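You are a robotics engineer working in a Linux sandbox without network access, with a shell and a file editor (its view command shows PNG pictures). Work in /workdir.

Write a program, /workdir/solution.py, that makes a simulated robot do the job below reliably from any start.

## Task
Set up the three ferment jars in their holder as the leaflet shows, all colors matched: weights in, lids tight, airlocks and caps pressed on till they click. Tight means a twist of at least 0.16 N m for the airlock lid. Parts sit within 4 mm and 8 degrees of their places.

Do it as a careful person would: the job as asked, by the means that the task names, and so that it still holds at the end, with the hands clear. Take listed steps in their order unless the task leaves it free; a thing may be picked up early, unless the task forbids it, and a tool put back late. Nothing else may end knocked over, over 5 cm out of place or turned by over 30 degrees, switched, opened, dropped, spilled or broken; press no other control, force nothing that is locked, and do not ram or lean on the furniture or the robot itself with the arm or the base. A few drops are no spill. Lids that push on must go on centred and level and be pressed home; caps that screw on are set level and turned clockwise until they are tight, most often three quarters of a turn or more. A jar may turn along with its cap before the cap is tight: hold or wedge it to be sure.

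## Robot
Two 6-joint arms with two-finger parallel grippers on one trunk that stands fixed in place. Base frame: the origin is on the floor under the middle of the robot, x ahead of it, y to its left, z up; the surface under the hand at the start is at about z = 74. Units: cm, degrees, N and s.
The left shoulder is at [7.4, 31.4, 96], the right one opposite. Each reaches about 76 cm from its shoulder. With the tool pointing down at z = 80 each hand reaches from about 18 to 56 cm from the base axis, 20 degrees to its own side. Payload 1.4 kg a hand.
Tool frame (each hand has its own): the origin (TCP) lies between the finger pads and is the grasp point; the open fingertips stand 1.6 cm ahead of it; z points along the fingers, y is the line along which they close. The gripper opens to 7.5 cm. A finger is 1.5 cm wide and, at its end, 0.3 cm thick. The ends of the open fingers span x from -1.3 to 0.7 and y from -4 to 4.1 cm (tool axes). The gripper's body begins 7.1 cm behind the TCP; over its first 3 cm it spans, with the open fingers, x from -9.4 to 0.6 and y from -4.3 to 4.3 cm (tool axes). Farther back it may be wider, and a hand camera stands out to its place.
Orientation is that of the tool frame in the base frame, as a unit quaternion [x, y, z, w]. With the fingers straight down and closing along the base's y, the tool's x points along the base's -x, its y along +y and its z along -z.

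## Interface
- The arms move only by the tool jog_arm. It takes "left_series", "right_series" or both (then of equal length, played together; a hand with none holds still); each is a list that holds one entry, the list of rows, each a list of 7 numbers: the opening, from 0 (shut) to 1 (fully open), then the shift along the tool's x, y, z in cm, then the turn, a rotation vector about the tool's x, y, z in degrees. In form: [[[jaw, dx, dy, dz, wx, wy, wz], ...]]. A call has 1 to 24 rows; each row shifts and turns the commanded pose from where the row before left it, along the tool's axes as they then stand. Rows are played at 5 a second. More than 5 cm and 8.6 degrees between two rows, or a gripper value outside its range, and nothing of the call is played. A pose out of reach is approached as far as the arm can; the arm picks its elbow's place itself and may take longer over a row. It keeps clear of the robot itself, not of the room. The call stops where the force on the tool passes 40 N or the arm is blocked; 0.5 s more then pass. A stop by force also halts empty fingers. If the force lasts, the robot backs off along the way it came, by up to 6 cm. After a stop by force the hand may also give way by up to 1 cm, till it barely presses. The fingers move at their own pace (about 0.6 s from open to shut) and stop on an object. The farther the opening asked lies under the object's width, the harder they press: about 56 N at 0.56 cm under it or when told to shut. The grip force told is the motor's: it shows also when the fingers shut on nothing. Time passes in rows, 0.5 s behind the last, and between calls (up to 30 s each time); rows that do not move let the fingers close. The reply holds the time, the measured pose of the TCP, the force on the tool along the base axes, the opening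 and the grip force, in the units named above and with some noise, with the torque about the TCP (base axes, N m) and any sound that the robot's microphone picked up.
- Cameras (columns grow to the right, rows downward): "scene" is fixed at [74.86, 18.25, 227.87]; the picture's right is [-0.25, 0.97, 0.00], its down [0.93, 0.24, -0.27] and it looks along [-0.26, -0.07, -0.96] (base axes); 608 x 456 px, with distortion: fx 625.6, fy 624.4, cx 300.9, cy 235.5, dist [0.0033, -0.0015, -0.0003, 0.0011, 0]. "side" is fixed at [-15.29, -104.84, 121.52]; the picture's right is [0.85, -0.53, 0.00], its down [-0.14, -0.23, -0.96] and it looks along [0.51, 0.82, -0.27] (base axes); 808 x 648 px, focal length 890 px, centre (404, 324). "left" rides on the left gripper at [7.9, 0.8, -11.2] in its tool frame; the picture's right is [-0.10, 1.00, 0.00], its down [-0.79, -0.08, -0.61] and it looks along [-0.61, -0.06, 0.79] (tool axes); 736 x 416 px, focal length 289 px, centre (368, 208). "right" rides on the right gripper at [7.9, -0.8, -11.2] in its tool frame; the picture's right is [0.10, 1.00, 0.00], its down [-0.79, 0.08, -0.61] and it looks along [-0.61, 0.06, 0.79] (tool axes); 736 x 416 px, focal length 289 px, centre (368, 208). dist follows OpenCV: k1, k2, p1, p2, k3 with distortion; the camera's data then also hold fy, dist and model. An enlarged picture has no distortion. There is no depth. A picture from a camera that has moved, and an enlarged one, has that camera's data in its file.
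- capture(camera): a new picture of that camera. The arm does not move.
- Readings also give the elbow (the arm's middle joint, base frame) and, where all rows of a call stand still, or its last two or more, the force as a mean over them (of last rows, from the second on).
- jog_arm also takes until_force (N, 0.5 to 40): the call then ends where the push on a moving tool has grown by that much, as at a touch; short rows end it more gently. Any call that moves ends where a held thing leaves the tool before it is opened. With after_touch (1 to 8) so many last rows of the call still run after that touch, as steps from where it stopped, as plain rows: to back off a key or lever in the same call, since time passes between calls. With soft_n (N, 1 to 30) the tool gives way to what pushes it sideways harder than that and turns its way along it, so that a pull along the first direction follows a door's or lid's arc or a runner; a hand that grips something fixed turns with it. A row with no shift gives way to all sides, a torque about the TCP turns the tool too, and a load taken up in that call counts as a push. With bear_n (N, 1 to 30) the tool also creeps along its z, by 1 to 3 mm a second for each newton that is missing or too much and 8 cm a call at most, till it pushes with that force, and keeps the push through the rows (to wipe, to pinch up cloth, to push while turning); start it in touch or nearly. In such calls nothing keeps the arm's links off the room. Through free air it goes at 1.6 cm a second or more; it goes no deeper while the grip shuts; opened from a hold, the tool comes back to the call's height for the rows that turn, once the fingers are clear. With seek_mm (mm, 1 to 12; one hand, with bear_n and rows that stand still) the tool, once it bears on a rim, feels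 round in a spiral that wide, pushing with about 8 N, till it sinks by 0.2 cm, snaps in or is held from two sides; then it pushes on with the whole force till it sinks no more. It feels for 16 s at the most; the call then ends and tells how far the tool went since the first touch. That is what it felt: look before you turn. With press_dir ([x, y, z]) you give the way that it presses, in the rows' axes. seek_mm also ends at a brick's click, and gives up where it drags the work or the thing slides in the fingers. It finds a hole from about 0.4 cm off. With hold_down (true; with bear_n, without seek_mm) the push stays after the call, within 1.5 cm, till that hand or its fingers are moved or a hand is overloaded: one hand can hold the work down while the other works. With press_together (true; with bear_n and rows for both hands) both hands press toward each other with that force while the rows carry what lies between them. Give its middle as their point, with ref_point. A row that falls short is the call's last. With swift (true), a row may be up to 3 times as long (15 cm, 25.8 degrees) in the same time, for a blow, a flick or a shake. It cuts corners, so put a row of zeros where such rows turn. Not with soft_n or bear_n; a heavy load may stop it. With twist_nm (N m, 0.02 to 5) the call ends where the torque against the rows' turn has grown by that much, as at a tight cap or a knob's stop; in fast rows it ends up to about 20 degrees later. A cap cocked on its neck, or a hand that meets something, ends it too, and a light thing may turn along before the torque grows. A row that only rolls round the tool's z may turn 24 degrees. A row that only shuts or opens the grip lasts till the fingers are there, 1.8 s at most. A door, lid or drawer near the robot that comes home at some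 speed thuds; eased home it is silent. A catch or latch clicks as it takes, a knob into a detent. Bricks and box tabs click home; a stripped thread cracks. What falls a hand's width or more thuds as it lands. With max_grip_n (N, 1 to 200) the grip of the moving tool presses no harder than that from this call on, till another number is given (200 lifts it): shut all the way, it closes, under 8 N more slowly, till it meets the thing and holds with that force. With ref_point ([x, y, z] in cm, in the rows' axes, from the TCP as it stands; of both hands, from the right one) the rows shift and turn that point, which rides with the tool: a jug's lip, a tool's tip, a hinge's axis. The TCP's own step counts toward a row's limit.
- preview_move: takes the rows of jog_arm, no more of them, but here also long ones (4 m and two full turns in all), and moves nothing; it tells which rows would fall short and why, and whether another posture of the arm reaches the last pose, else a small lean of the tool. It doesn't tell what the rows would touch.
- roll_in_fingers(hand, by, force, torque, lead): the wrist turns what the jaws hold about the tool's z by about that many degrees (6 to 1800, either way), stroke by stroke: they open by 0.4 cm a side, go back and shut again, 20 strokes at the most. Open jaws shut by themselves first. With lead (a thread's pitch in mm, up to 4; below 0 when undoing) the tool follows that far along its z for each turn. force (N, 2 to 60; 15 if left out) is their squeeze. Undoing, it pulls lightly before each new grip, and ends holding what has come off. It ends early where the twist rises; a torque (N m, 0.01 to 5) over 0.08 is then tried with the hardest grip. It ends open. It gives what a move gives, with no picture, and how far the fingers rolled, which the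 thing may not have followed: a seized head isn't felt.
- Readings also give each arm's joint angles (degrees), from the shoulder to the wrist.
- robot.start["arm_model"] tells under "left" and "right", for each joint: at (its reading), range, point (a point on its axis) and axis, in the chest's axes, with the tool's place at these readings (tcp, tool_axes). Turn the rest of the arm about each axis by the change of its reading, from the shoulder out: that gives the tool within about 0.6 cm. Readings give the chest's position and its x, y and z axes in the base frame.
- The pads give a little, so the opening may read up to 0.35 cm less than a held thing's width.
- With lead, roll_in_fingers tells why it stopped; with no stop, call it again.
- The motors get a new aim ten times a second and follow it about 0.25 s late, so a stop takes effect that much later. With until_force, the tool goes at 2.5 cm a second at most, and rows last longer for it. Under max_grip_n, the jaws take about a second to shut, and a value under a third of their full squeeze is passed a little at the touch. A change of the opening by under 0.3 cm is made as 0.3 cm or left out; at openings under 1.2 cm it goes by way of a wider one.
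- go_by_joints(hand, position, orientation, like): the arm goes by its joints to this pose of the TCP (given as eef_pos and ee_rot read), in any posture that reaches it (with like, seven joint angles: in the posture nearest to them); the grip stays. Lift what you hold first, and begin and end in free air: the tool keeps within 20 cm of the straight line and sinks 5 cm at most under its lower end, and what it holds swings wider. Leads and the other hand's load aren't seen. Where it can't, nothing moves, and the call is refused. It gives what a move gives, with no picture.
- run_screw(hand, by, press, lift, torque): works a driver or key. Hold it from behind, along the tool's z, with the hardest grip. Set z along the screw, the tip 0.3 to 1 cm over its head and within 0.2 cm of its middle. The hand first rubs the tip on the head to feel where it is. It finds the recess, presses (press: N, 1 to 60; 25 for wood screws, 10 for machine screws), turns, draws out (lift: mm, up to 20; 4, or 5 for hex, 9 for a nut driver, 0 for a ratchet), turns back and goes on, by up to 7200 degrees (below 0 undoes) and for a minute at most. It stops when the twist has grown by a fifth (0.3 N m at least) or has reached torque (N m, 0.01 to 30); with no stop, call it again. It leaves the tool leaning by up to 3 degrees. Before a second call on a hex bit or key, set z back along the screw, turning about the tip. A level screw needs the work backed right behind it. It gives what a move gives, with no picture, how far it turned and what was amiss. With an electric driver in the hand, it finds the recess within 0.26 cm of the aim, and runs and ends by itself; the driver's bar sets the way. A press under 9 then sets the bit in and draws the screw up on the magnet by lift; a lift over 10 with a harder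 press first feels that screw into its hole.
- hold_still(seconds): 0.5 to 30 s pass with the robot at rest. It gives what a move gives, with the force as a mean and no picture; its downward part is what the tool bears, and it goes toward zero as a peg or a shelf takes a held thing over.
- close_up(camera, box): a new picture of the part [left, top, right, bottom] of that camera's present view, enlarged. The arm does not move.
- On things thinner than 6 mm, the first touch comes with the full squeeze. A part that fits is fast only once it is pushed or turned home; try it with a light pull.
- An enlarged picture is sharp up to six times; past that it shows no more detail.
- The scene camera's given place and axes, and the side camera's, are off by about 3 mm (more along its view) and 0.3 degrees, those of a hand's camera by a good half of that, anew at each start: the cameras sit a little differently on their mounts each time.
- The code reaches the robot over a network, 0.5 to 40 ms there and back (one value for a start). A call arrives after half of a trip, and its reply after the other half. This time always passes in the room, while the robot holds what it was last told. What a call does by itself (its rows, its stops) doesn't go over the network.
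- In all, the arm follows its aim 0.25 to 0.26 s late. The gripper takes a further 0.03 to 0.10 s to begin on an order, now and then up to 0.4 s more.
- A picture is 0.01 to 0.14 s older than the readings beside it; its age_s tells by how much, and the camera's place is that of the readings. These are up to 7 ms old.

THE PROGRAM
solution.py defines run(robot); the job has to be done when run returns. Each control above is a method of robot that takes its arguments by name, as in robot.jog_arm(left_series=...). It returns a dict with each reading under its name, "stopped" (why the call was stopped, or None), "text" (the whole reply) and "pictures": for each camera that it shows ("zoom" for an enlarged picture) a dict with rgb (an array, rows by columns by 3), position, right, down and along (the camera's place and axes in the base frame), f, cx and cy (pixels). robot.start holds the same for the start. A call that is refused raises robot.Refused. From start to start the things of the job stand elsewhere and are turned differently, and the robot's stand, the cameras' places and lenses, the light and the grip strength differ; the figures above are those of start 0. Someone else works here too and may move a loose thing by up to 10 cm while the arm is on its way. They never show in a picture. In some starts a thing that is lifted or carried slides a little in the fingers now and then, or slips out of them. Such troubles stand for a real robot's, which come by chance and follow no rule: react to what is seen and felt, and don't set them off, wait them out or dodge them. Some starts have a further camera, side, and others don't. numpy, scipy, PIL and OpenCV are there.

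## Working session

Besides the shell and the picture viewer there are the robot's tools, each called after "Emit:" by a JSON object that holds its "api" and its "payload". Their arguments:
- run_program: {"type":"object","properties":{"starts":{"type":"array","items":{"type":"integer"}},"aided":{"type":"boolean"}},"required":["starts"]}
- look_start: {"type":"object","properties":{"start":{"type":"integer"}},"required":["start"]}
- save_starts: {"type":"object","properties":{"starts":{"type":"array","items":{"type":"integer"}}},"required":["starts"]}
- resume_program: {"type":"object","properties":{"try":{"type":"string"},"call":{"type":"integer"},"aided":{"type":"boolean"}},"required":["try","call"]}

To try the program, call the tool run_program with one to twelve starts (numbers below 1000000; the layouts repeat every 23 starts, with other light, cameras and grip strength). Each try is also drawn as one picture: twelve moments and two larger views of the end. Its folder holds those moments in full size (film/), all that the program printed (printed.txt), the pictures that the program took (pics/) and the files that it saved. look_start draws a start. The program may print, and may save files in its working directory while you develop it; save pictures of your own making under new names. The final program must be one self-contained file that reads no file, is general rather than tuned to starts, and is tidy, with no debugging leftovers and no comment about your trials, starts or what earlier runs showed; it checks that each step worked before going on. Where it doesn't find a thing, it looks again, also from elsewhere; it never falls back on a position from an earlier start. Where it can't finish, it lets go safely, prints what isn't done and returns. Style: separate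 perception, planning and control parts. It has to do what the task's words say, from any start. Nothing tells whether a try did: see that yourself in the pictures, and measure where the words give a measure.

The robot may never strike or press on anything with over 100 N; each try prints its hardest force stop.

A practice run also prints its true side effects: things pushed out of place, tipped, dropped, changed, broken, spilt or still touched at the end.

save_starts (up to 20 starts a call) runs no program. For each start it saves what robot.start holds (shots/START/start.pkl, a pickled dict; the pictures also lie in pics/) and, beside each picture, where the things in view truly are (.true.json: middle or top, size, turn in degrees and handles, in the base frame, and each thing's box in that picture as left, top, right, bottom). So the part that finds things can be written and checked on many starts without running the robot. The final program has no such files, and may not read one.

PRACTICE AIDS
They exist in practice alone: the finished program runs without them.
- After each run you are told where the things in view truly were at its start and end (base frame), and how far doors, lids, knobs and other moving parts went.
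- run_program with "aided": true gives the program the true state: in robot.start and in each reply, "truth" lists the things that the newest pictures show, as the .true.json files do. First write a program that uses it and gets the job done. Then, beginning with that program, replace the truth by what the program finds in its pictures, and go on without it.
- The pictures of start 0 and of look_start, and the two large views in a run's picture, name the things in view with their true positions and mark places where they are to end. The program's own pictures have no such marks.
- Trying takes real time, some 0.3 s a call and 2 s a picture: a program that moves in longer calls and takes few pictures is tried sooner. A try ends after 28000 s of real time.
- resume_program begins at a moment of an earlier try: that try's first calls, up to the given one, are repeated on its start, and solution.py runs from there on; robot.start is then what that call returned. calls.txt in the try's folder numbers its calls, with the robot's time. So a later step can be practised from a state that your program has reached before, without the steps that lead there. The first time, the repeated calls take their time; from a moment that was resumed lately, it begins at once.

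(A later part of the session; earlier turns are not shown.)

```bash
cd /workdir; ls; wc -l src/*; cat src/a_head.py; cat src/g_control.py
```

```text
L
__pycache__
ana_play.py
bench.py
build.sh
dev.py
devkit.py
ed.py
exp_block.py
exp_cache.py
exp_col.py
exp_det.py
exp_dims.py
exp_err.py
exp_err2.py
exp_far.py
exp_fine.py
exp_fine2.py
exp_fr.py
exp_full.py
exp_g.py
exp_k.py
exp_lid.py
exp_one.py
exp_parts.py
exp_plan.py
exp_plan2.py
exp_play.py
exp_prof.py
exp_run1.py
exp_run2.py
exp_stroke.py
exp_tune.py
exp_w.py
kin.py
lib.py
pics
resume.json
runs
shots
showlook.py
showlook2.py
solution.py
src
start0
tmp
tools.py
   101 src/a_head.py
   294 src/b_shapes.py
   208 src/c_vision.py
   209 src/d_detect.py
   477 src/e_model.py
   177 src/f_plan.py
   272 src/f_tasks.py
   231 src/g_control.py
   336 src/h_skills.py
   115 src/i_job.py
  2420 total
"""Sets up three ferment jars in their holder: jars, weights, lids, airlocks, caps.

Lengths are in cm and forces in N. A pose is a 4x4 matrix, in the base frame unless named otherwise.
"""
import contextlib
import functools
import itertools
from typing import NamedTuple

import cv2
import numpy as np
from scipy.optimize import least_squares
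from scipy.spatial import ConvexHull
from scipy.spatial.transform import Rotation

UP = np.array([0.0, 0.0, 1.0])
DEG = np.pi / 180


def first(option):
    return option[0]


# ======================================================================================
# Geometry
# ======================================================================================

def unit(v):
    v = np.asarray(v, float)
    return v / (np.sqrt((v * v).sum(-1, keepdims=True)) + 1e-12)


def rot(vector):
    return cv2.Rodrigues(np.asarray(vector, float))[0]


def rotvec(matrix):
    return Rotation.from_matrix(matrix[:3, :3]).as_rotvec()


def pose(position=(0, 0, 0), rotation=None):
    T = np.eye(4)
    T[:3, 3] = position
    if rotation is not None:
        T[:3, :3] = rotation
    return T


def inv(T):
    return pose(-T[:3, :3].T @ T[:3, 3], T[:3, :3].T)


def apply(T, points):
    return np.asarray(points, float) @ T[:3, :3].T + T[:3, 3]


def shifted(T, shift):
    return pose(T[:3, 3] + shift, T[:3, :3])


def moved(poses, shifts):
    poses = poses.copy()
    poses[..., :3, 3] += shifts
    return poses


def turned(T, vector, about):
    """T turned by a rotation vector about a point."""
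    R = rot(vector)
    return pose(about + R @ (T[:3, 3] - about), R @ T[:3, :3])


def difference(A, B):
    """Shift and rotation vector that lead from pose B to pose A."""
    return np.r_[A[:3, 3] - B[:3, 3], rotvec(A[:3, :3] @ B[:3, :3].T)]


def stepped(T, step):
    return pose(T[:3, 3] + step[:3], rot(step[3:]) @ T[:3, :3])


def turn_between(a, b):
    """The shortest rotation vector that takes direction a to direction b."""
    axis = np.cross(unit(a), unit(b))
    return unit(axis) * np.arctan2(np.linalg.norm(axis), unit(a) @ unit(b))


def angle_between(a, b):
    return np.arccos(np.clip(unit(a) @ unit(b), -1, 1))


def wrap(angle, period=2 * np.pi):
    return (angle + period / 2) % period - period / 2


def heading(v):
    return np.arctan2(v[1], v[0])


def level(angle):
    return np.array([np.cos(angle), np.sin(angle), 0.0])


# ======================================================================================
# Control: one arm, with soft joints that stick
# ======================================================================================

class Trouble(Exception):
    """A step did not go as meant."""


class Stopped(Trouble):
    """The robot cut a move short."""


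class NoRoute(Trouble):
    """Something is in an arm's way."""


class BadHold(Trouble):
    """A part has to be put down and taken anew."""


class Arm:
    """Drives an arm through the angles that its joints aim at, and tells where its hand truly is."""

    STIFFNESS = np.array([7500, 7000, 7000, 1300, 1300, 1300.0])        # N cm per radian
    FRICTION = np.radians([0.32, 0.62, 0.22, 0.38, 0.42, 0.33])         # how far a joint trails its aim
    SCATTER = np.radians([0.09, 0.12, 0.1, 0.13, 0.13, 0.13])           # how well it makes a small step
    PLAY = np.radians([0.14, 0, 0, 0, 0, 0])                            # how far it may be from its motor's angle
    OPEN = 7.5

    def __init__(self, robot, name, calibration):
        self.robot, self.name, self.errors = robot, name, calibration.errors[name]
        self.chain = Chain(robot.start['arm_model'][name], np.array(robot.start['chest position']))
        self.clicks = 0
        self.q = np.radians(robot.start[f'{name}_joint angles'])[self.chain.real]
        self.read(robot.start)
        self.aim = self.motors
        self.lead = np.array([-self.FRICTION, self.FRICTION])
        self.opening = self.width
        self.load = 0.0
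        self.held, self.grip = None, None
        self.lens = robot.start['pictures'][name]
        self.mount = inv(self.chain.forward(self.motors)) @ View(self.lens).camera

    def read(self, reply):
        def get(key):
            return np.array(reply[f'{self.name}_{key}'], float)

        self.motors = np.radians(get('joint angles'))[self.chain.real]
        self.locate(pose(get('eef_pos'), Rotation.from_quat(get('ee_rot')).as_matrix()))
        self.width = float(get('width'))
        self.force = get('mean force' if f'{self.name}_mean force' in reply else 'ft_force')
        self.torque = get('ft_torque')
        self.clicks += any(sound in str(reply.get('heard')) for sound in ('snap', 'click'))
        self.reply = reply

    def locate(self, reading):
        """Refines the motors' angles by a reading of the tool's pose. The joints follow where their play ends."""
        weight = 1 / np.r_[[0.012] * 3, [0.05 * DEG] * 3]
        J = self.chain.jacobian(self.motors) * weight[:, None]
        gap = difference(reading, self.chain.forward(self.motors)) * weight
        self.motors = self.motors + np.linalg.solve(J.T @ J + np.eye(6) / (0.04 * DEG) ** 2, J.T @ gap)
        self.q = np.clip(self.q, self.motors - self.PLAY, self.motors + self.PLAY)

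    # ---- where the hand truly is

    def _corrections(self):
        e = self.errors
        return shifted(turned(np.eye(4), e[9:12], self.chain.points[0]), e[6:9]), pose(e[12:15], rot(e[15:]))

    def pose_at(self, q):
        base, tool = self._corrections()
        return base @ self.chain.forward(q + self.errors[:6]) @ tool

    def joints_for(self, T):
        base, tool = self._corrections()
        return self.chain.inverse(inv(base) @ T @ inv(tool)) - self.errors[:6]

    @property
    def T(self):
        return self.pose_at(self.q)

    def sensitivity(self, q):
        """How the hand's true pose changes with each of the arm's errors."""
        T = self.pose_at(q)
        return np.c_[self.chain.jacobian(q), transport(T[:3, 3] - self.chain.points[0]),
                     np.kron(np.eye(2), T[:3, :3])]

    @property
    def shape(self):
        return gripper_shape(round(self.width, 1))

    def holds(self):
        return self.width > self.grip.width - 0.7

    def skeleton(self, T):
        """Points along the links and out to the camera, with the hand at T."""
        joints = self.chain.frames(self.joints_for(T))[1]
        line = np.vstack([joints[1:5], T[:3, 3], apply(T, self.mount[:3, 3])])
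        return np.linspace(line[:-1], line[1:], 6).reshape(-1, 3)

    def strain(self, T):
        return self.chain.strain(self.joints_for(T))

    def hardest_push(self, T):
        """How hard the hand at T can push down before it lags its aim so far that it counts as blocked."""
        q = self.joints_for(T)
        return 21 / np.linalg.norm(self.chain.jacobian(q)[:3] @ self.give(UP, q=q))

    # ---- motion

    def give(self, force, point=None, torque=(0, 0, 0), q=None):
        """How far the joints must aim beyond their angles for the hand to exert this force and torque."""
        J = self.chain.jacobian(self.q if q is None else q, point)
        return J.T @ np.r_[force, np.multiply(torque, 100)] / self.STIFFNESS

    def play(self, aims, **options):
        """Sends these aims, one row each, and more where they lie far apart."""
        rows, before = [], self.chain.forward(self.aim)
        for aim in aims:
            d = difference(self.chain.forward(aim), before)
            count = int(max(np.linalg.norm(d[:3]) / 4.4, np.linalg.norm(d[3:]) / (7.8 * DEG))) + 1
            for after in self.chain.forward(np.linspace(self.aim, aim, count + 1)[1:]):
                step = inv(before) @ after
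                rows.append([float(np.clip(self.opening / self.OPEN, 0, 1)), *step[:3, 3].tolist(),
                             *(rotvec(step) / DEG).tolist()])
                before = after
            self.aim = np.array(aim)
        for first in range(0, len(rows), 24):
            self.read(self.robot.jog_arm(**{f'{self.name}_series': [rows[first:first + 24]]}, **options))
            if self.reply['stopped']:
                self.aim, self.load = self.motors, 0.0
                raise Stopped(self.reply['stopped'])

    def follow(self, path, load=None, free=True, **options):
        """Takes the joints through these angles, each led by as much as friction and load hold it back.

        load is the weight that the hand is to bear by the end; below zero, it presses down.
        """
        loads = np.linspace(self.load, self.load if load is None else load, len(path) + 1)[1:]
        aims, before, sense = [], self.q, np.zeros(6, int)
        lead = self.aim - self.q - self.give(UP * self.load)
        lead = np.clip(lead, *self.lead)
        for q, self.load in zip(path, loads):
            moves = np.abs(q - before) > 0.04 * DEG
            sense = np.where(moves, np.sign(q - before), sense).astype(int)
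            lead = np.where(moves, self.lead[(sense > 0).astype(int), range(6)], lead)
            before = np.where(moves, q, before)
            aims.append(q + lead + self.give(UP * self.load, q=q))
        self.play(aims, **options)
        if free and np.abs(path[-1] - self.q).max() > 6 * DEG:
            self.play([self.q])
            self.aim, self.load = self.motors, 0.0
            raise Stopped(f'the {self.name} arm was held up')
        if free:
            miss = np.clip(path[-1] - self.q, -self.FRICTION, self.FRICTION) * (sense != 0)
            self.lead += np.where([sense < 0, sense > 0], 0.6, 0.15) * miss
            middle = self.lead.mean(0)
            half = np.clip(self.lead[1] - middle, 0.6 * self.FRICTION, 1.7 * self.FRICTION)
            self.lead = np.array([middle - half, middle + half])

    def travel(self, path, step=3.5):
        """Follows a long path of joint angles at an even pace, with a gentle start and end."""
        path = np.vstack([self.q, path])
        poses = self.chain.forward(path)
        steps = np.array([difference(b, a) for a, b in zip(poses, poses[1:])])
        length = np.maximum(np.linalg.norm(steps[:, :3], axis=1) / step, np.linalg.norm(steps[:, 3:], axis=1) / (7 * DEG))
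        along = np.r_[0, np.cumsum(length + 1e-6)]
        pace = np.r_[0.4, 0.8, np.ones(max(0, int(along[-1] - 1.3))), 0.7, 0.3]
        at = np.cumsum(pace) / pace.sum() * along[-1]
        self.follow(np.array([np.interp(at, along, joint) for joint in path.T]).T)

    def line(self, goal, step=1.2, **options):
        """Moves the hand straight to a pose."""
        path = self.joints_for(straight(self.T, goal, step, 6 * DEG))
        if not np.isfinite(path).all():
            raise Trouble(f'the {self.name} arm cannot reach there')
        self.follow(path, **options)

    def settle(self, goal, point=None, across=0.05, height=0.2, turn=0.7, tries=6):
        """Nudges the fewest joints till a point that rides with the hand is within these bounds of its goal."""
        local = np.zeros(3) if point is None else apply(inv(self.T), point)
        weight = 1 / np.r_[across, across, height, [turn * DEG] * 3]
        for _ in range(tries):
            T = self.T
            gap = np.r_[apply(goal, local) - apply(T, local), difference(goal, T)[3:]] * weight
            if np.abs(gap).max() < 1:
                return True
            J = self.chain.jacobian(self.q, apply(T, local)) * weight[:, None]
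            options = []
            for used in map(np.array, itertools.product((0, 1), repeat=6)):
                A = J * used
                step = np.linalg.solve(A.T @ A + np.eye(6) / (3 * DEG) ** 2, A.T @ gap)
                cost = ((gap - A @ step) ** 2).sum() + 0.5 * ((A * self.SCATTER) ** 2).sum()
                options.append((cost if used.any() else np.inf, step))
            self.follow([self.q + min(options, key=lambda option: option[0])[1]])
        return False

    def descend(self, goal, point):
        """Sinks to a pose in small steps, and keeps a point that rides with the hand right over its place there."""
        local = apply(inv(self.T), point)
        target = apply(goal, local)
        sense = np.sign(self.aim[0] - self.q[0] - self.lead[:, 0].mean())
        for _ in range(int((point[2] - target[2]) / 0.3) + 3):
            point = apply(self.T, local)
            if point[2] < target[2] + 0.12:
                break
            J = self.chain.jacobian(self.q, point)
            outward = np.cross(J[3:, 1], UP)
            swing, ahead, rise = np.linalg.solve(np.column_stack([J[:3, 0], outward, UP]), target - point)
            step = np.linalg.solve(J, np.r_[0.7 * ahead * outward + max(-0.3, rise - 0.05) * UP, 0, 0, 0])
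            if np.linalg.norm(swing * J[:3, 0]) > 0.04:
                step[0] = 0.9 * swing + 0.7 * (np.sign(swing) - sense) * self.FRICTION[0]
                sense = np.sign(swing)
            self.play([self.aim + step])

    def bear(self, load, rows=2):
        """Stays in place and bears this weight; below zero, it presses down."""
        self.follow([self.q] * rows, load, False)

    def push(self, force):
        """Pushes straight down with this force for a moment, and eases off again."""
        self.load = -2.0
        loads = np.r_[-force * np.array([0.25, 0.5, 0.7, 0.85, 1, 1, 1, 1, 0.8, 0.6, 0.4, 0.2]), self.load]
        self.play([self.q + self.give(load * UP) for load in loads])

    def set_opening(self, opening, force=None):
        """Moves the fingers while the arm stands still."""
        self.opening = opening
        self.play([self.aim] * 2, **({} if force is None else {'max_grip_n': force}))
```

```bash
cd /workdir; cat src/h_skills.py
```

```text
# ======================================================================================
# Control: the skills of the hands
# ======================================================================================

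SEARCH = ((0, 0), (0, 0), (0.15, 0), (-0.15, 0), (0, 0.15), (0, -0.15))     # where a part is tried, from its seat
TURNING_GRIP, PRESSING_GRIP = 40, 200
SNUG_TWIST, TIGHT_TWIST = 0.15, 0.25    # N m; the task asks for 0.16
THREAD_LENGTH = 530 * DEG               # about the turn that takes a lid from its rest to its seat
PUSHES = (13, 19, 25, 31)


def hand_for(arm, seat):
    """The hand's pose that brings the held part to a seat with the least turn."""
    part = arm.held
    R = rot(turn_between(part.T[:3, 2], seat[:3, 2])) @ part.T[:3, :3]
    if part.kind == 'jar':
        R = rot(seat[:3, 2] * wrap(heading(seat[:3, 0]) - heading(R[:, 0]), np.pi / 2)) @ R
    return pose(seat[:3, 3], R) @ inv(part.local)


def misfit(T, seat):
    """How far a part at T is beside a seat and above it, and how many degrees it leans."""
    offset = apply(inv(seat), T[:3, 3])
    return np.linalg.norm(offset[:2]), offset[2], angle_between(T[:3, 2], seat[:3, 2]) / DEG


class Skills:
    """Takes, carries and fits parts, and raises Trouble where a step's check fails."""

    def __init__(self, arms, world, eyes):
        self.arms, self.world, self.eyes = arms, world, eyes
        self.spotter = None     # the free arm, while it looks at a seat from the side

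    # ---- getting about

    def other(self, arm):
        return self.arms[arm is self.arms[0]]

    def go(self, arm, goal):
        """Takes a hand, with what it holds, to a pose by a clear route."""
        points = HAND_POINTS.at(max(arm.width, arm.opening))
        if arm.held:
            points = np.vstack([points, apply(arm.held.local, arm.held.shape.skin[::5])])
        route = plan_route(arm, goal, points, self.world.known([arm.held]) + [self.other(arm)])
        if route is None:
            raise NoRoute(f'the {arm.name} arm has no clear route')
        arm.travel(route)

    def park(self, arm):
        goal = polar_pose(arm, *PARKING)
        if np.linalg.norm(goal[:3, 3] - arm.T[:3, 3]) > 4:
            self.go(arm, goal)

    def park_free_hands(self):
        self.spotter = None
        for arm in self.arms * 2:
            with contextlib.suppress(Trouble):
                if not arm.held:
                    self.park(arm)

    def make_room_for(self, arm):
        self.spotter = None
        self.park(self.other(arm))

    def post_spotter(self, arm, part):
        """Has the free hand look at a part's seat from the side, if it can get to such a place."""
        if self.spotter is None:
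            spotter, below = self.other(arm), self.world.below(part)
            radius = min(part.shape.radius, below.shape.radius)
            points = np.vstack([outline(SPECS[part.kind].travel + z, radius, count=8) for z in (-4 * (part.kind != 'jar'), -1, 0, 1)])
            spotter.opening = spotter.OPEN
            for goal in plan_lookouts(spotter, arm, apply(self.world.seat(part), points), self.world.known([part, below])):
                with contextlib.suppress(Trouble):
                    self.go(spotter, goal)
                    self.eyes.watch(spotter)
                    self.spotter = spotter
                    return

    # ---- taking and letting go

    def take_hold(self, arm, part, grip, goal, squeeze):
        """Looks at a part from close by, and shuts the fingers on it near this pose of the hand. Gives that pose."""
        part.tried.add(grip)
        self.make_room_for(arm)
        arm.opening = widest_opening(goal, grip.width, self.world.known([part]))
        self.go(arm, standoff(arm, goal))
        thought = apply(part.T, part.shape.middle)
        if not self.eyes.watch(arm) and part.seated:
            raise Trouble('the holder has moved')
        if part.local is None or np.linalg.norm(apply(part.T, part.shape.middle) - thought) > 1.5:
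            raise Trouble(f'the {part} has moved')
        fit = self.eyes.inspect(arm, part)
        if fit.score < 0.33:
            part.lose()
            raise Trouble(f'the {part} is not where it was')
        part.T = fit.T
        things, poses = self.world.known([part]), part.T @ grip.offsets
        turns = np.array([np.linalg.norm(difference(T, goal)[3:]) for T in poses])
        goal = best_pose(arm, poses[turns <= (turns.min() if part.seated else 25 * DEG)], grip.width + 1.2, things, 1.5)[1]
        if goal is None:
            raise Trouble(f'the {part} needs another grasp')
        arm.opening = widest_opening(goal, grip.width, things)
        for back in (min(2.2, (arm.T[:3, 3] - goal[:3, 3]) @ way_out(goal)), 0):
            stop = shifted(goal, back * way_out(goal))
            arm.line(stop, 0.9)
            arm.settle(stop, apply(stop, PINCH), 0.15, 0.2 + 0.1 * back, 1.0, 1 if back else 3)
        self.shut(arm, part, grip, squeeze)
        return goal

    def shut(self, arm, part, grip, squeeze):
        arm.set_opening(0, squeeze)
        if abs(arm.width - grip.width) > 0.55:
            raise Trouble(f'the fingers closed to {arm.width:.1f} cm on the {part}')
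        part.attach(arm)
        part.local[1, 3] -= apply(part.local, grip.height * UP)[1]
        arm.held, arm.grip = part, grip

    def pick(self, arm, part, grip):
        spec = SPECS[part.kind]
        self.take_hold(arm, part, grip, best_grasp(arm, grip, part.T, self.world.known([part]))[1], spec.squeeze)
        arm.bear(spec.weight, 1)
        arm.line(shifted(arm.T, 2.3 * UP), 0.8)
        self.check_hold(arm)

    def check_hold(self, arm):
        if not arm.holds():
            raise Trouble(f'the {arm.held} has left the hand')

    def open_hand(self, arm, opening):
        arm.bear(0.0)
        if arm.held:
            arm.held.attach(self.world.holder if arm.held.seated else None)
            arm.held = None
        arm.set_opening(min(opening, arm.OPEN))

    def release(self, arm):
        """Opens the fingers where they are and draws the hand back."""
        self.open_hand(arm, arm.width + 1.3)
        arm.line(standoff(arm, arm.T), 1.0)

    def lower(self, arm, goal):
        """Lowers the held part till it rests. Gives how far above the goal that is."""
        arm.line(shifted(goal, -0.5 * UP), 0.45, free=False)
        arm.bear(-1.5, 1)
        return arm.T[2, 3] - goal[2, 3]

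    def remeasure(self, arm, shots, slide):
        self.check_hold(arm)
        fit = self.eyes.measure_held(shots, arm, slide)
        if fit.score < 0.3:
            fit = max(fit, self.eyes.measure_held(shots, arm, 0.8), key=lambda fit: fit.merit)
        arm.held.T = fit.T

    def set_down(self, arm, spot):
        """Puts the held part on the table."""
        part = arm.held
        self.make_room_for(arm)
        goal = best_pose(arm, spot @ spins(part.kind) @ inv(part.local), arm.grip.width + 1.2, self.world.known([part]), 2.5)[1]
        if goal is None:
            raise Trouble(f'the {part} cannot be set down there')
        self.go(arm, shifted(goal, 1.5 * UP))
        self.eyes.watch(arm)
        self.remeasure(arm, [self.eyes.shoot(arm, apply(part.T, 1.2 * part.shape.corners))], 0.3)
        self.lower(arm, hand_for(arm, spot))
        self.release(arm)
        part.T = self.eyes.inspect(arm, part).T

    # ---- bringing a part into its seat

    def line_up(self, arm, slide):
        """Measures the held part and the thing below it in the same pictures. Gives the part's seat."""
        shots, seat = self.eyes.view_seat(arm.held, arm, self.spotter)
        self.remeasure(arm, shots, slide)
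        return seat

    def hover(self, arm, seat, nudge):
        """Brings the held part to just above the rim, nudged aside by that much. Gives the seat as seen from there."""
        part, spec = arm.held, SPECS[arm.held.kind]
        for _ in range(3):
            goal = shifted(hand_for(arm, seat), nudge + spec.travel * UP)
            if goal[2, 3] > arm.T[2, 3] - 1.2:
                arm.line(shifted(arm.T, (goal[2, 3] - arm.T[2, 3] + 1.6) * UP), 0.6, load=spec.weight)
            arm.line(shifted(goal, UP), 0.6)
            arm.descend(shifted(goal, 0.4 * UP), part.T[:3, 3])
            seat = self.line_up(arm, 0.12)
            aside, height, lean = misfit(part.T, shifted(seat, nudge))
            if aside < spec.leeway and height > spec.travel + 0.1 and lean < 2.5:
                break
        return seat

    def insert(self, arm):
        """Lowers the held part into its seat, trying again and nearby if it comes to rest on the rim."""
        part, spec = arm.held, SPECS[arm.held.kind]
        self.make_room_for(arm)
        offsets = spins(part.kind) @ inv(part.local)
        _, goal, drop = best_release(arm, part.kind, offsets, arm.grip.width, self.world.seat(part), self.world.known([part]))
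        if goal is None:
            raise BadHold(f'the {part} cannot be fitted as it is held')
        self.go(arm, shifted(goal, (spec.travel + 1.6 - drop) * UP))
        if not self.eyes.watch(arm):
            raise Trouble('the holder has moved')
        self.post_spotter(arm, part)
        seat = self.line_up(arm, 0.3)
        for x, y in SEARCH:
            seat = self.hover(arm, seat, (x, y, 0))
            goal = shifted(hand_for(arm, seat), (x, y, 0))
            arm.descend(shifted(goal, (spec.travel - 0.3) * UP), part.T[:3, 3])
            height = self.lower(arm, shifted(goal, (drop + spec.rest) * UP)) + drop + spec.rest
            part.seated = height < spec.travel - 0.35
            if spec.rest or not part.seated:
                seat = self.line_up(arm, 0.25)
                aside, height, lean = misfit(part.T, seat)
                part.seated = aside < 0.3 and height < (spec.rest + spec.travel) / 2 and lean < 5
            if part.seated:
                return
        raise BadHold(f'the {part} does not go in')

    def confirm(self, arm, part, fastened):
        """Looks from two sides at a part that has been let go at its seat, and notes how it sits."""
        spec = SPECS[part.kind]
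        self.world.put_in_seat(part, fastened)
        part.fitted = False
        self.eyes.watch(arm)
        self.post_spotter(arm, part)
        shots, seat = self.eyes.view_seat(part, arm, self.spotter)
        part.attach(None)
        part.T = shifted(seat, UP * (0 if fastened else spec.rest))
        fit = self.eyes.measure(shots, part, pose_doubt(part, part.T, 0.25, 0.4, 4, 3))
        aside, height, lean = misfit(fit.T, seat)
        if fit.score < 0.2:
            part.lose()
            raise Trouble(f'the {part} does not show in its place')
        if aside > 0.45 or height > spec.rest + 0.4 or lean > 7:
            part.T, part.seated = fit.T, False
            raise Trouble(f'the {part} is {aside:.1f} cm beside its seat, {height:.1f} above it and leans by {lean:.0f} degrees')
        self.world.put_in_seat(part, fastened and height < 0.35)

    # ---- fastening

    def press(self, arm):
        """Presses the held part down, harder and harder. Tells if it clicked."""
        clicks = arm.clicks
        arm.set_opening(0, PRESSING_GRIP)
        with contextlib.suppress(Stopped):
            for force in np.unique(np.minimum(PUSHES, arm.hardest_push(arm.T))):
                if arm.clicks == clicks:
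                    arm.push(force)
        return arm.clicks > clicks

    def twist(self, arm, centre, arc, step, torque):
        """Turns the held lid clockwise till the twist has grown by torque. Gives the turn, and if that ended it."""
        start, stiff = arm.T, False
        arm.bear(-3.0)
        poses = np.array([turned(start, -angle * UP, centre) for angle in np.linspace(0, arc, int(arc / step - 0.01) + 2)[1:]])
        try:
            arm.follow(arm.joints_for(poses), free=False, twist_nm=torque)
        except Stopped as stop:
            if 'torque' not in str(stop):
                raise
            stiff = True
        return wrap(difference(start, arm.T)[5] - arc / 2) + arc / 2, stiff

    def screw(self, arm, start, arc):
        """Turns the held lid stroke by stroke, each that long from the hand's pose start. Tells if it came tight.

        Once the twist has grown, slow and harder strokes test it; the more of them, the earlier that was.
        """
        lid, grip = arm.held, arm.grip
        centre, total, stalls = lid.T[:3, 3], 0.0, 0
        for _ in range(int(2 * THREAD_LENGTH / arc) + 6):
            stroke = (min(arc, 40 * DEG), 2 * DEG, TIGHT_TWIST) if stalls else (arc, 7.5 * DEG, SNUG_TWIST)
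            turn, stiff = self.twist(arm, centre, *stroke)
            total, stalls = total + turn, (stalls + 1) * stiff
            if stalls >= (2 if total > 0.9 * THREAD_LENGTH else 4) and turn < 20 * DEG:
                return True
            self.open_hand(arm, 7.3)
            goal = shifted(start, -min(total / THREAD_LENGTH, 1) * SPECS['lid'].rest * UP)
            angles = np.linspace(max(turn, 0), 0, int(abs(turn) / (7.5 * DEG)) + 2)[1:]
            arm.follow(arm.joints_for(np.array([turned(goal, -angle * UP, centre) for angle in angles])))
            arm.settle(goal, apply(arm.T, PINCH), 0.2, 0.3, 2.0, 3)
            self.shut(arm, lid, grip, TURNING_GRIP)
        return False

    def fasten(self, part):
        """Screws or presses a seated part home, from a new hold where need be, lets go and checks it."""
        arm = part.base if part.base in self.arms else None
        if arm and part.kind == 'lid':
            self.release(arm)
            self.world.put_in_seat(part, False)
            arm = None
        if arm is None:
            plan, squeeze = (plan_turn, TURNING_GRIP) if part.kind == 'lid' else (plan_press, SPECS[part.kind].squeeze)
            hold = plan(self.arms, part, self.world.known([part]))
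            if hold.arm is None:
                raise Trouble(f'no hand can get hold of the {part}')
            arm = hold.arm
            start = self.take_hold(arm, part, hold.grip, hold.T, squeeze)
        fastened = self.screw(arm, start, hold.arc) if part.kind == 'lid' else not SPECS[part.kind].rest or self.press(arm)
        self.release(arm)
        self.confirm(arm, part, fastened)
        if not part.fitted:
            raise Trouble(f'the {part} is not yet home')

    # ---- after trouble

    def withdraw(self, arm):
        """Gets a hand clear of its work. It keeps what it carries."""
        if arm.held and arm.held.seated:
            self.world.put_in_seat(arm.held, False)
        elif arm.held and not arm.holds():
            arm.held.lose()
            arm.held = None
        if arm.held and not arm.held.seated:
            goal = shifted(arm.T, 2 * UP)
            if np.isfinite(arm.strain(goal)):
                arm.line(goal, 0.8, load=SPECS[arm.held.kind].weight)
        else:
            self.release(arm)

    def look_in_seat(self, part):
        """Looks whether a part that has gone astray has fallen into its seat."""
        above = Thing(part.kind, T=shifted(self.world.seat(part), (SPECS[part.kind].travel + 1) * UP))
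        hold = plan_press(self.arms, above, self.world.known())
        if hold.arm is not None:
            self.make_room_for(hold.arm)
            hold.arm.opening = min(hold.grip.width + 1.2, hold.arm.OPEN)
            self.go(hold.arm, standoff(hold.arm, hold.T))
            self.confirm(hold.arm, part, not SPECS[part.kind].rest)

    def put_away(self, arm):
        """Sets the held part down on the nearest free spot, if there is one."""
        spot = plan_set_down(arm, self.world.known([arm.held]))
        if spot is not None:
            self.set_down(arm, spot)
```

```bash
cd /workdir; cat src/i_job.py; cat exp_one.py exp_full.py devkit.py; cat L
```

```text
# ======================================================================================
# The job
# ======================================================================================

ATTEMPTS = 8
SURVEYS = ({'left': ((18, 37, 100, 20), (-8, 32, 97, 3), (-30, 38, 100, 20)),
            'right': ((2, 37, 100, 20), (-12, 32, 97, 3), (-30, 38, 100, 20))},
           {'left': ((35, 34, 99, 10), (5, 44, 100, 15), (-20, 46, 100, 25), (-45, 32, 99, 5)),
            'right': ((20, 34, 99, 10), (-5, 44, 100, 15), (-25, 46, 100, 25), (-45, 32, 99, 5))})


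class Job:
    """Fits the parts in the leaflet's order: all jars, then the weights, the lids, the airlocks and the caps."""

    def __init__(self, robot):
        self.world = World()
        calibration = Calibration(self.world.boards)
        self.arms = [Arm(robot, name, calibration) for name in ('left', 'right')]
        self.eyes = Eyes(robot, self.world, calibration, self.arms)
        self.skills = Skills(self.arms, self.world, self.eyes)

    def survey(self, places):
        """Looks over the whole table with the fixed camera and with each free hand."""
        free = [arm for arm in self.arms if not arm.held]
        self.skills.park_free_hands()
        shots = self.eyes.overview() + [self.eyes.shoot(arm) for arm in self.arms if arm.held]
        for arm in free if len(free) == len(self.arms) else ():
            arm.opening = 0.5
            for place in places[arm.name]:
                with contextlib.suppress(Trouble):
                    self.skills.go(arm, polar_pose(arm, *place))
                    shots.append(self.eyes.shoot(arm))
            self.skills.park(arm)
        self.eyes.make_out(shots)

    def find(self, things):
        """Makes sure that the places of these things are known."""
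        for places in (*SURVEYS, SURVEYS[0]):
            if any(thing.local is None for thing in things):
                with contextlib.suppress(Trouble):
                    self.survey(places)
        missing = [str(thing) for thing in things if thing.local is None]
        if missing:
            raise Trouble(f'not found: {", ".join(missing)}')

    def advance(self, part):
        """Takes a part as far as one grasp goes: into its seat and home, or to a spot for a better grasp."""
        world, skills = self.world, self.skills
        if not part.seated and part.base is None:
            move = plan_move(self.arms, part, world.seat(part), world.known([part]))
            if move.arm is None:
                part.lose()
                raise Trouble(f'no hand can take the {part}')
            skills.pick(move.arm, part, move.grip)
            if move.spot is not None:
                return skills.set_down(move.arm, move.spot)
        if not part.seated:
            skills.insert(part.base)
        skills.fasten(part)

    def recover(self, part, trouble):
        """Gets the hands clear, and brings the world up to date."""
        for arm in self.arms:
            if arm.held or arm.opening == 0 or isinstance(trouble, Stopped):
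                self.skills.withdraw(arm)
        if isinstance(trouble, BadHold) and part.base in self.arms:
            self.skills.put_away(part.base)
        if isinstance(trouble, NoRoute):
            self.skills.park_free_hands()
        if 'holder' in str(trouble):
            self.survey(SURVEYS[0])
        if part.local is None and self.world.holder.local is not None:
            self.skills.look_in_seat(part)

    def fit(self, part):
        for _ in range(ATTEMPTS):
            self.find([self.world.holder, part])
            try:
                self.advance(part)
            except Trouble as trouble:
                print(f'{part}: {trouble}')
                with contextlib.suppress(Trouble):
                    self.recover(part, trouble)
            if part.fitted:
                return
        raise Trouble(f'the {part} could not be fitted')

    def work(self):
        for parts in self.world.parts.values():
            while todo := [part for part in parts if not part.fitted]:
                self.find([self.world.holder, *todo])
                self.fit(plan_next(self.arms, self.world, todo))

    def finish(self):
        """Leaves the hands empty and clear, and tells what is not done."""
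        for arm in self.arms:
            for step in (self.skills.withdraw, self.skills.put_away, self.skills.release):
                if arm.held:
                    with contextlib.suppress(Trouble):
                        step(arm)
        self.skills.park_free_hands()
        undone = [str(part) for parts in self.world.parts.values() for part in parts if not part.fitted]
        print(f'Not done: {", ".join(undone)}.' if undone else 'All three jars are set up.')


def run(robot):
    job = Job(robot)
    try:
        job.work()
    except Trouble as trouble:
        print(f'Giving up: {trouble}.')
    finally:
        job.finish()
from exp_full import *
def work(self):
    for kind in ('jar','lid','airlock','cap'):
        p=self.world.parts[kind][START%3]; self.find([self.world.holder,p]); self.fit(p)
Job.work=work
from devkit import *
NAMES={'jar':'ferment jar','weight':'pickling weight','lid':'airlock lid','airlock':'airlock','cap':'airlock cap','holder':'jar holder'}
def tru(thing,T=None):
    at=apply(thing.T if T is None else T,thing.shape.middle)
    c=[t for _,ts in reversed(G.get('recent',[])) for t in ts if t['name']==NAMES[thing.kind] or (thing.kind=='jar' and t['name'].endswith('ferment jar'))]
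    return min(c,key=lambda t:round(np.linalg.norm(np.array(t['centre'])-at))) if c else None
def versus(w,part,seat):
    d=apply(part.T,part.shape.middle)-apply(seat,part.shape.middle)
    s='est %s lean %.1f'%(d,angle_between(part.T[:3,2],seat[:3,2])/DEG)
    b=w.below(part); p,q=tru(part),tru(b)
    if p and q:
        B=pose(np.array(q['centre'])-b.shape.middle,rot(UP*heading(b.T[:3,0])))
        if b.kind=='holder': B[:3,:3]=rot(UP*(heading(b.T[:3,0])+wrap(q['yaw']*DEG-heading(b.T[:3,0]),np.pi/2)))
        s+=' TRUE %s tilt %s/%s'%(np.array(p['centre'])-apply(w.seat(part,B),part.shape.middle),p['tilt'],q['tilt'])
    return s
def err(part):
    p=tru(part) if part.local is not None else None
    return 'est-true %s tilt %.0f/%s'%(apply(part.T,part.shape.middle)-p['centre'],angle_between(part.T[:3,2],UP)/DEG,p['tilt']) if p else ''
traced(Skills,'lower',lambda s,r,arm,goal:'h=%.2f lateral %s F %s'%(r,(arm.T[:2,3]-goal[:2,3]),arm.force))
traced(Skills,'shut',lambda s,r,arm,part,grip,sq:'%s w %.2f grip %s %s'%(part,arm.width,arm.reply[arm.name+'_grip_force'],err(part)))
traced(Skills,'line_up',lambda s,r,arm,slide:versus(s.world,arm.held,r))
traced(Skills,'twist',lambda s,r,arm,c,arc,step,tq:'%.0f of %.0f stiff %s tq %s F %s w %.2f'%(r[0]/DEG,arc/DEG,r[1],arm.torque,arm.force,arm.width))
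traced(Arm,'push',lambda s,r,f:'%.0f clicks %d F %s w %.2f at %s'%(f,s.clicks,s.force,s.width,s.T[:3,3]))
traced(Skills,'post_spotter',lambda s,r,arm,part:s.spotter and s.spotter.name)
_mis=lib.misfit
def misfit_(T,seat):
    r=_mis(T,seat); f=sys._getframe(1)
    if f.f_code.co_name=='confirm':
        part=f.f_locals['part']; old=part.T; part.T=T; log('   confirm',part,versus(f.f_locals['self'].world,part,seat)); part.T=old
    return r
lib.misfit=misfit_
def announce(cls,name,show):
    f=getattr(cls,name)
    def g(self,*a,**k):
        log(show(self,*a,**k)); return f(self,*a,**k)
    setattr(cls,name,g)
announce(Skills,'take_hold',lambda s,arm,part,grip,goal,sq:'HOLD %s %s h%.1f t%.0f at %s'%(part,arm.name,grip.height,grip.tilt,part.T[:3,3]))
announce(Skills,'set_down',lambda s,arm,spot:'SETDOWN %s'%spot[:3,3])
announce(Job,'survey',lambda s,p:'SURVEY missing %s'%[str(t) for t in s.world.missing()][:4])
_fit=Job.fit
def fit_(self,part):
    G['on']=True; checkpoint(self,str(part)); _fit(self,part)
Job.fit=fit_
def pr(*a): log('PRINT',*a); print(*a)
lib.print=pr
def run(robot):
    job,resumed=begin(robot)
    try: job.work()
    except Trouble as t: pr('Giving up',t)
    except Exception: log(traceback.format_exc()); raise
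    finally: job.finish()
"""Dev harness: logging of looks, checkpoints, truth."""
import sys, os, pickle, json, time, traceback
sys.path.insert(0,'/workdir')
import lib
from lib import *
np.set_printoptions(precision=2,suppress=True,linewidth=200)
G=dict(robot=None,calls=0,truth={},n=0,clock=0.0,reply=None,all=[])
LOG=open('dev.txt','a',buffering=1) if os.path.basename(os.getcwd())[0].isdigit() else sys.stdout
def log(*a): print('[%d %.0fs]'%(G['calls'],G['clock']),*a,file=LOG)
class Proxy:
    def __getattr__(self,name):
        if name.startswith('__'): raise AttributeError(name)
        f=getattr(G['robot'],name)
        if not callable(f) or isinstance(f,type): return f
        def call(**k):
            r=f(**k); G['calls']+=1; G['clock']=r.get('clock',G['clock']); G['reply']=r
            if r.get('truth'):
                G['last']=r['truth']; G['recent']=[x for x in G.get('recent',[]) if x[0]>=G['calls']-1]+[(G['calls'],r['truth'])]
            odd={x:str(r[x])[:70] for x in ('stopped','heard') if r.get(x)}
            if odd: log('ODD',name,odd)
            return r
        return call
def sname(sh):
    for k,v in SHAPES.items():
        if v is sh: return k
    return float(2*np.abs(sh.hulls[0].points[:,1]).min())
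_search=lib.search_pose
def search(views,shape,mean,information,*a,**k):
    fit=_search(views,shape,mean,information,*a,**k)
    caller=sys._getframe(1).f_code.co_name
    if caller=='measure' or (caller=='calibrate' and G.get('on')):
        tag=sys._getframe(2).f_code.co_name; G['n']+=1
        members=[(sname(s),T) for s,T in shape.members] if isinstance(shape,Group) else [(sname(shape),np.eye(4))]
        pickle.dump(dict(n=G['n'],call=G['calls'],tag=tag,views=[dict(png=cv2.imencode('.jpg',v.rgb,[cv2.IMWRITE_JPEG_QUALITY,97])[1],focal=v.focal,centre=v.centre,camera=v.camera,blockers=[(sname(s),T) for s,T in v.blockers]) for v in views],
            members=members,mean=mean,information=information,T=fit.T,score=fit.score,truth=G.get('last')),open('looks.pkl','ab'))
        d=difference(fit.T,mean); mid=SHAPES[members[0][0]].middle
        log('   look',G['n'],tag,members[0][0],'x%d'%len(views),'score %.2f len %.0f surp %.1f'%(fit.score,fit.length,fit.surprise),apply(fit.T,mid)-apply(mean,mid),np.round(d[3:]/DEG,1))
    return fit
lib.search_pose=search
def traced(cls,name,show=None):
    f=getattr(cls,name)
    def g(self,*a,**k):
        r=f(self,*a,**k)
        log('  ',name,show(self,r,*a,**k) if show else r); return r
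    setattr(cls,name,g)
def checkpoint(job,name):
    pickle.dump((job,G['calls']),open(f'ck_{G["calls"]}.pkl','wb')); log('CHECKPOINT',name)
def begin(robot):
    G['robot']=robot
    if robot.start.get('clock',1)>0:
        import glob
        cfg=json.load(open('/workdir/resume.json')); s=os.getcwd().split('start')[-1]
        job,G['calls']=pickle.load(open(cfg[s],'rb')); G['on']=True
        return job,True
    return Job(Proxy()),False

def true(name,near):
    c=[t for t in G.get('last') or [] if name==t['name'] or (name=='jar' and 'ferment jar' in t['name'])]
    if not c: return None
    t=min(c,key=lambda t:np.linalg.norm(np.array(t['centre'][:2])-near[:2]))
    return '%s yaw %s tilt %s z %s'%(t['centre'],t['yaw'],t['tilt'],t['foot_top_z'])
START=int(os.getcwd().split('start')[-1]) if 'start' in os.getcwd() else -1
#!/bin/sh
# L run from to [grep -v pattern]
grep -Ev "joints allow|head pan" /workdir/runs/$1/dev.txt | awk -v a=${2:-0} -v b=${3:-99999} '{n=substr($1,2)+0; if(n>=a&&n<=b)print}' | grep -Ev "${4:-XXXX}" | sed -E 's/ +/ /g; s/\[ /[/g; s/ \]/]/g' | cut -c1-190
```

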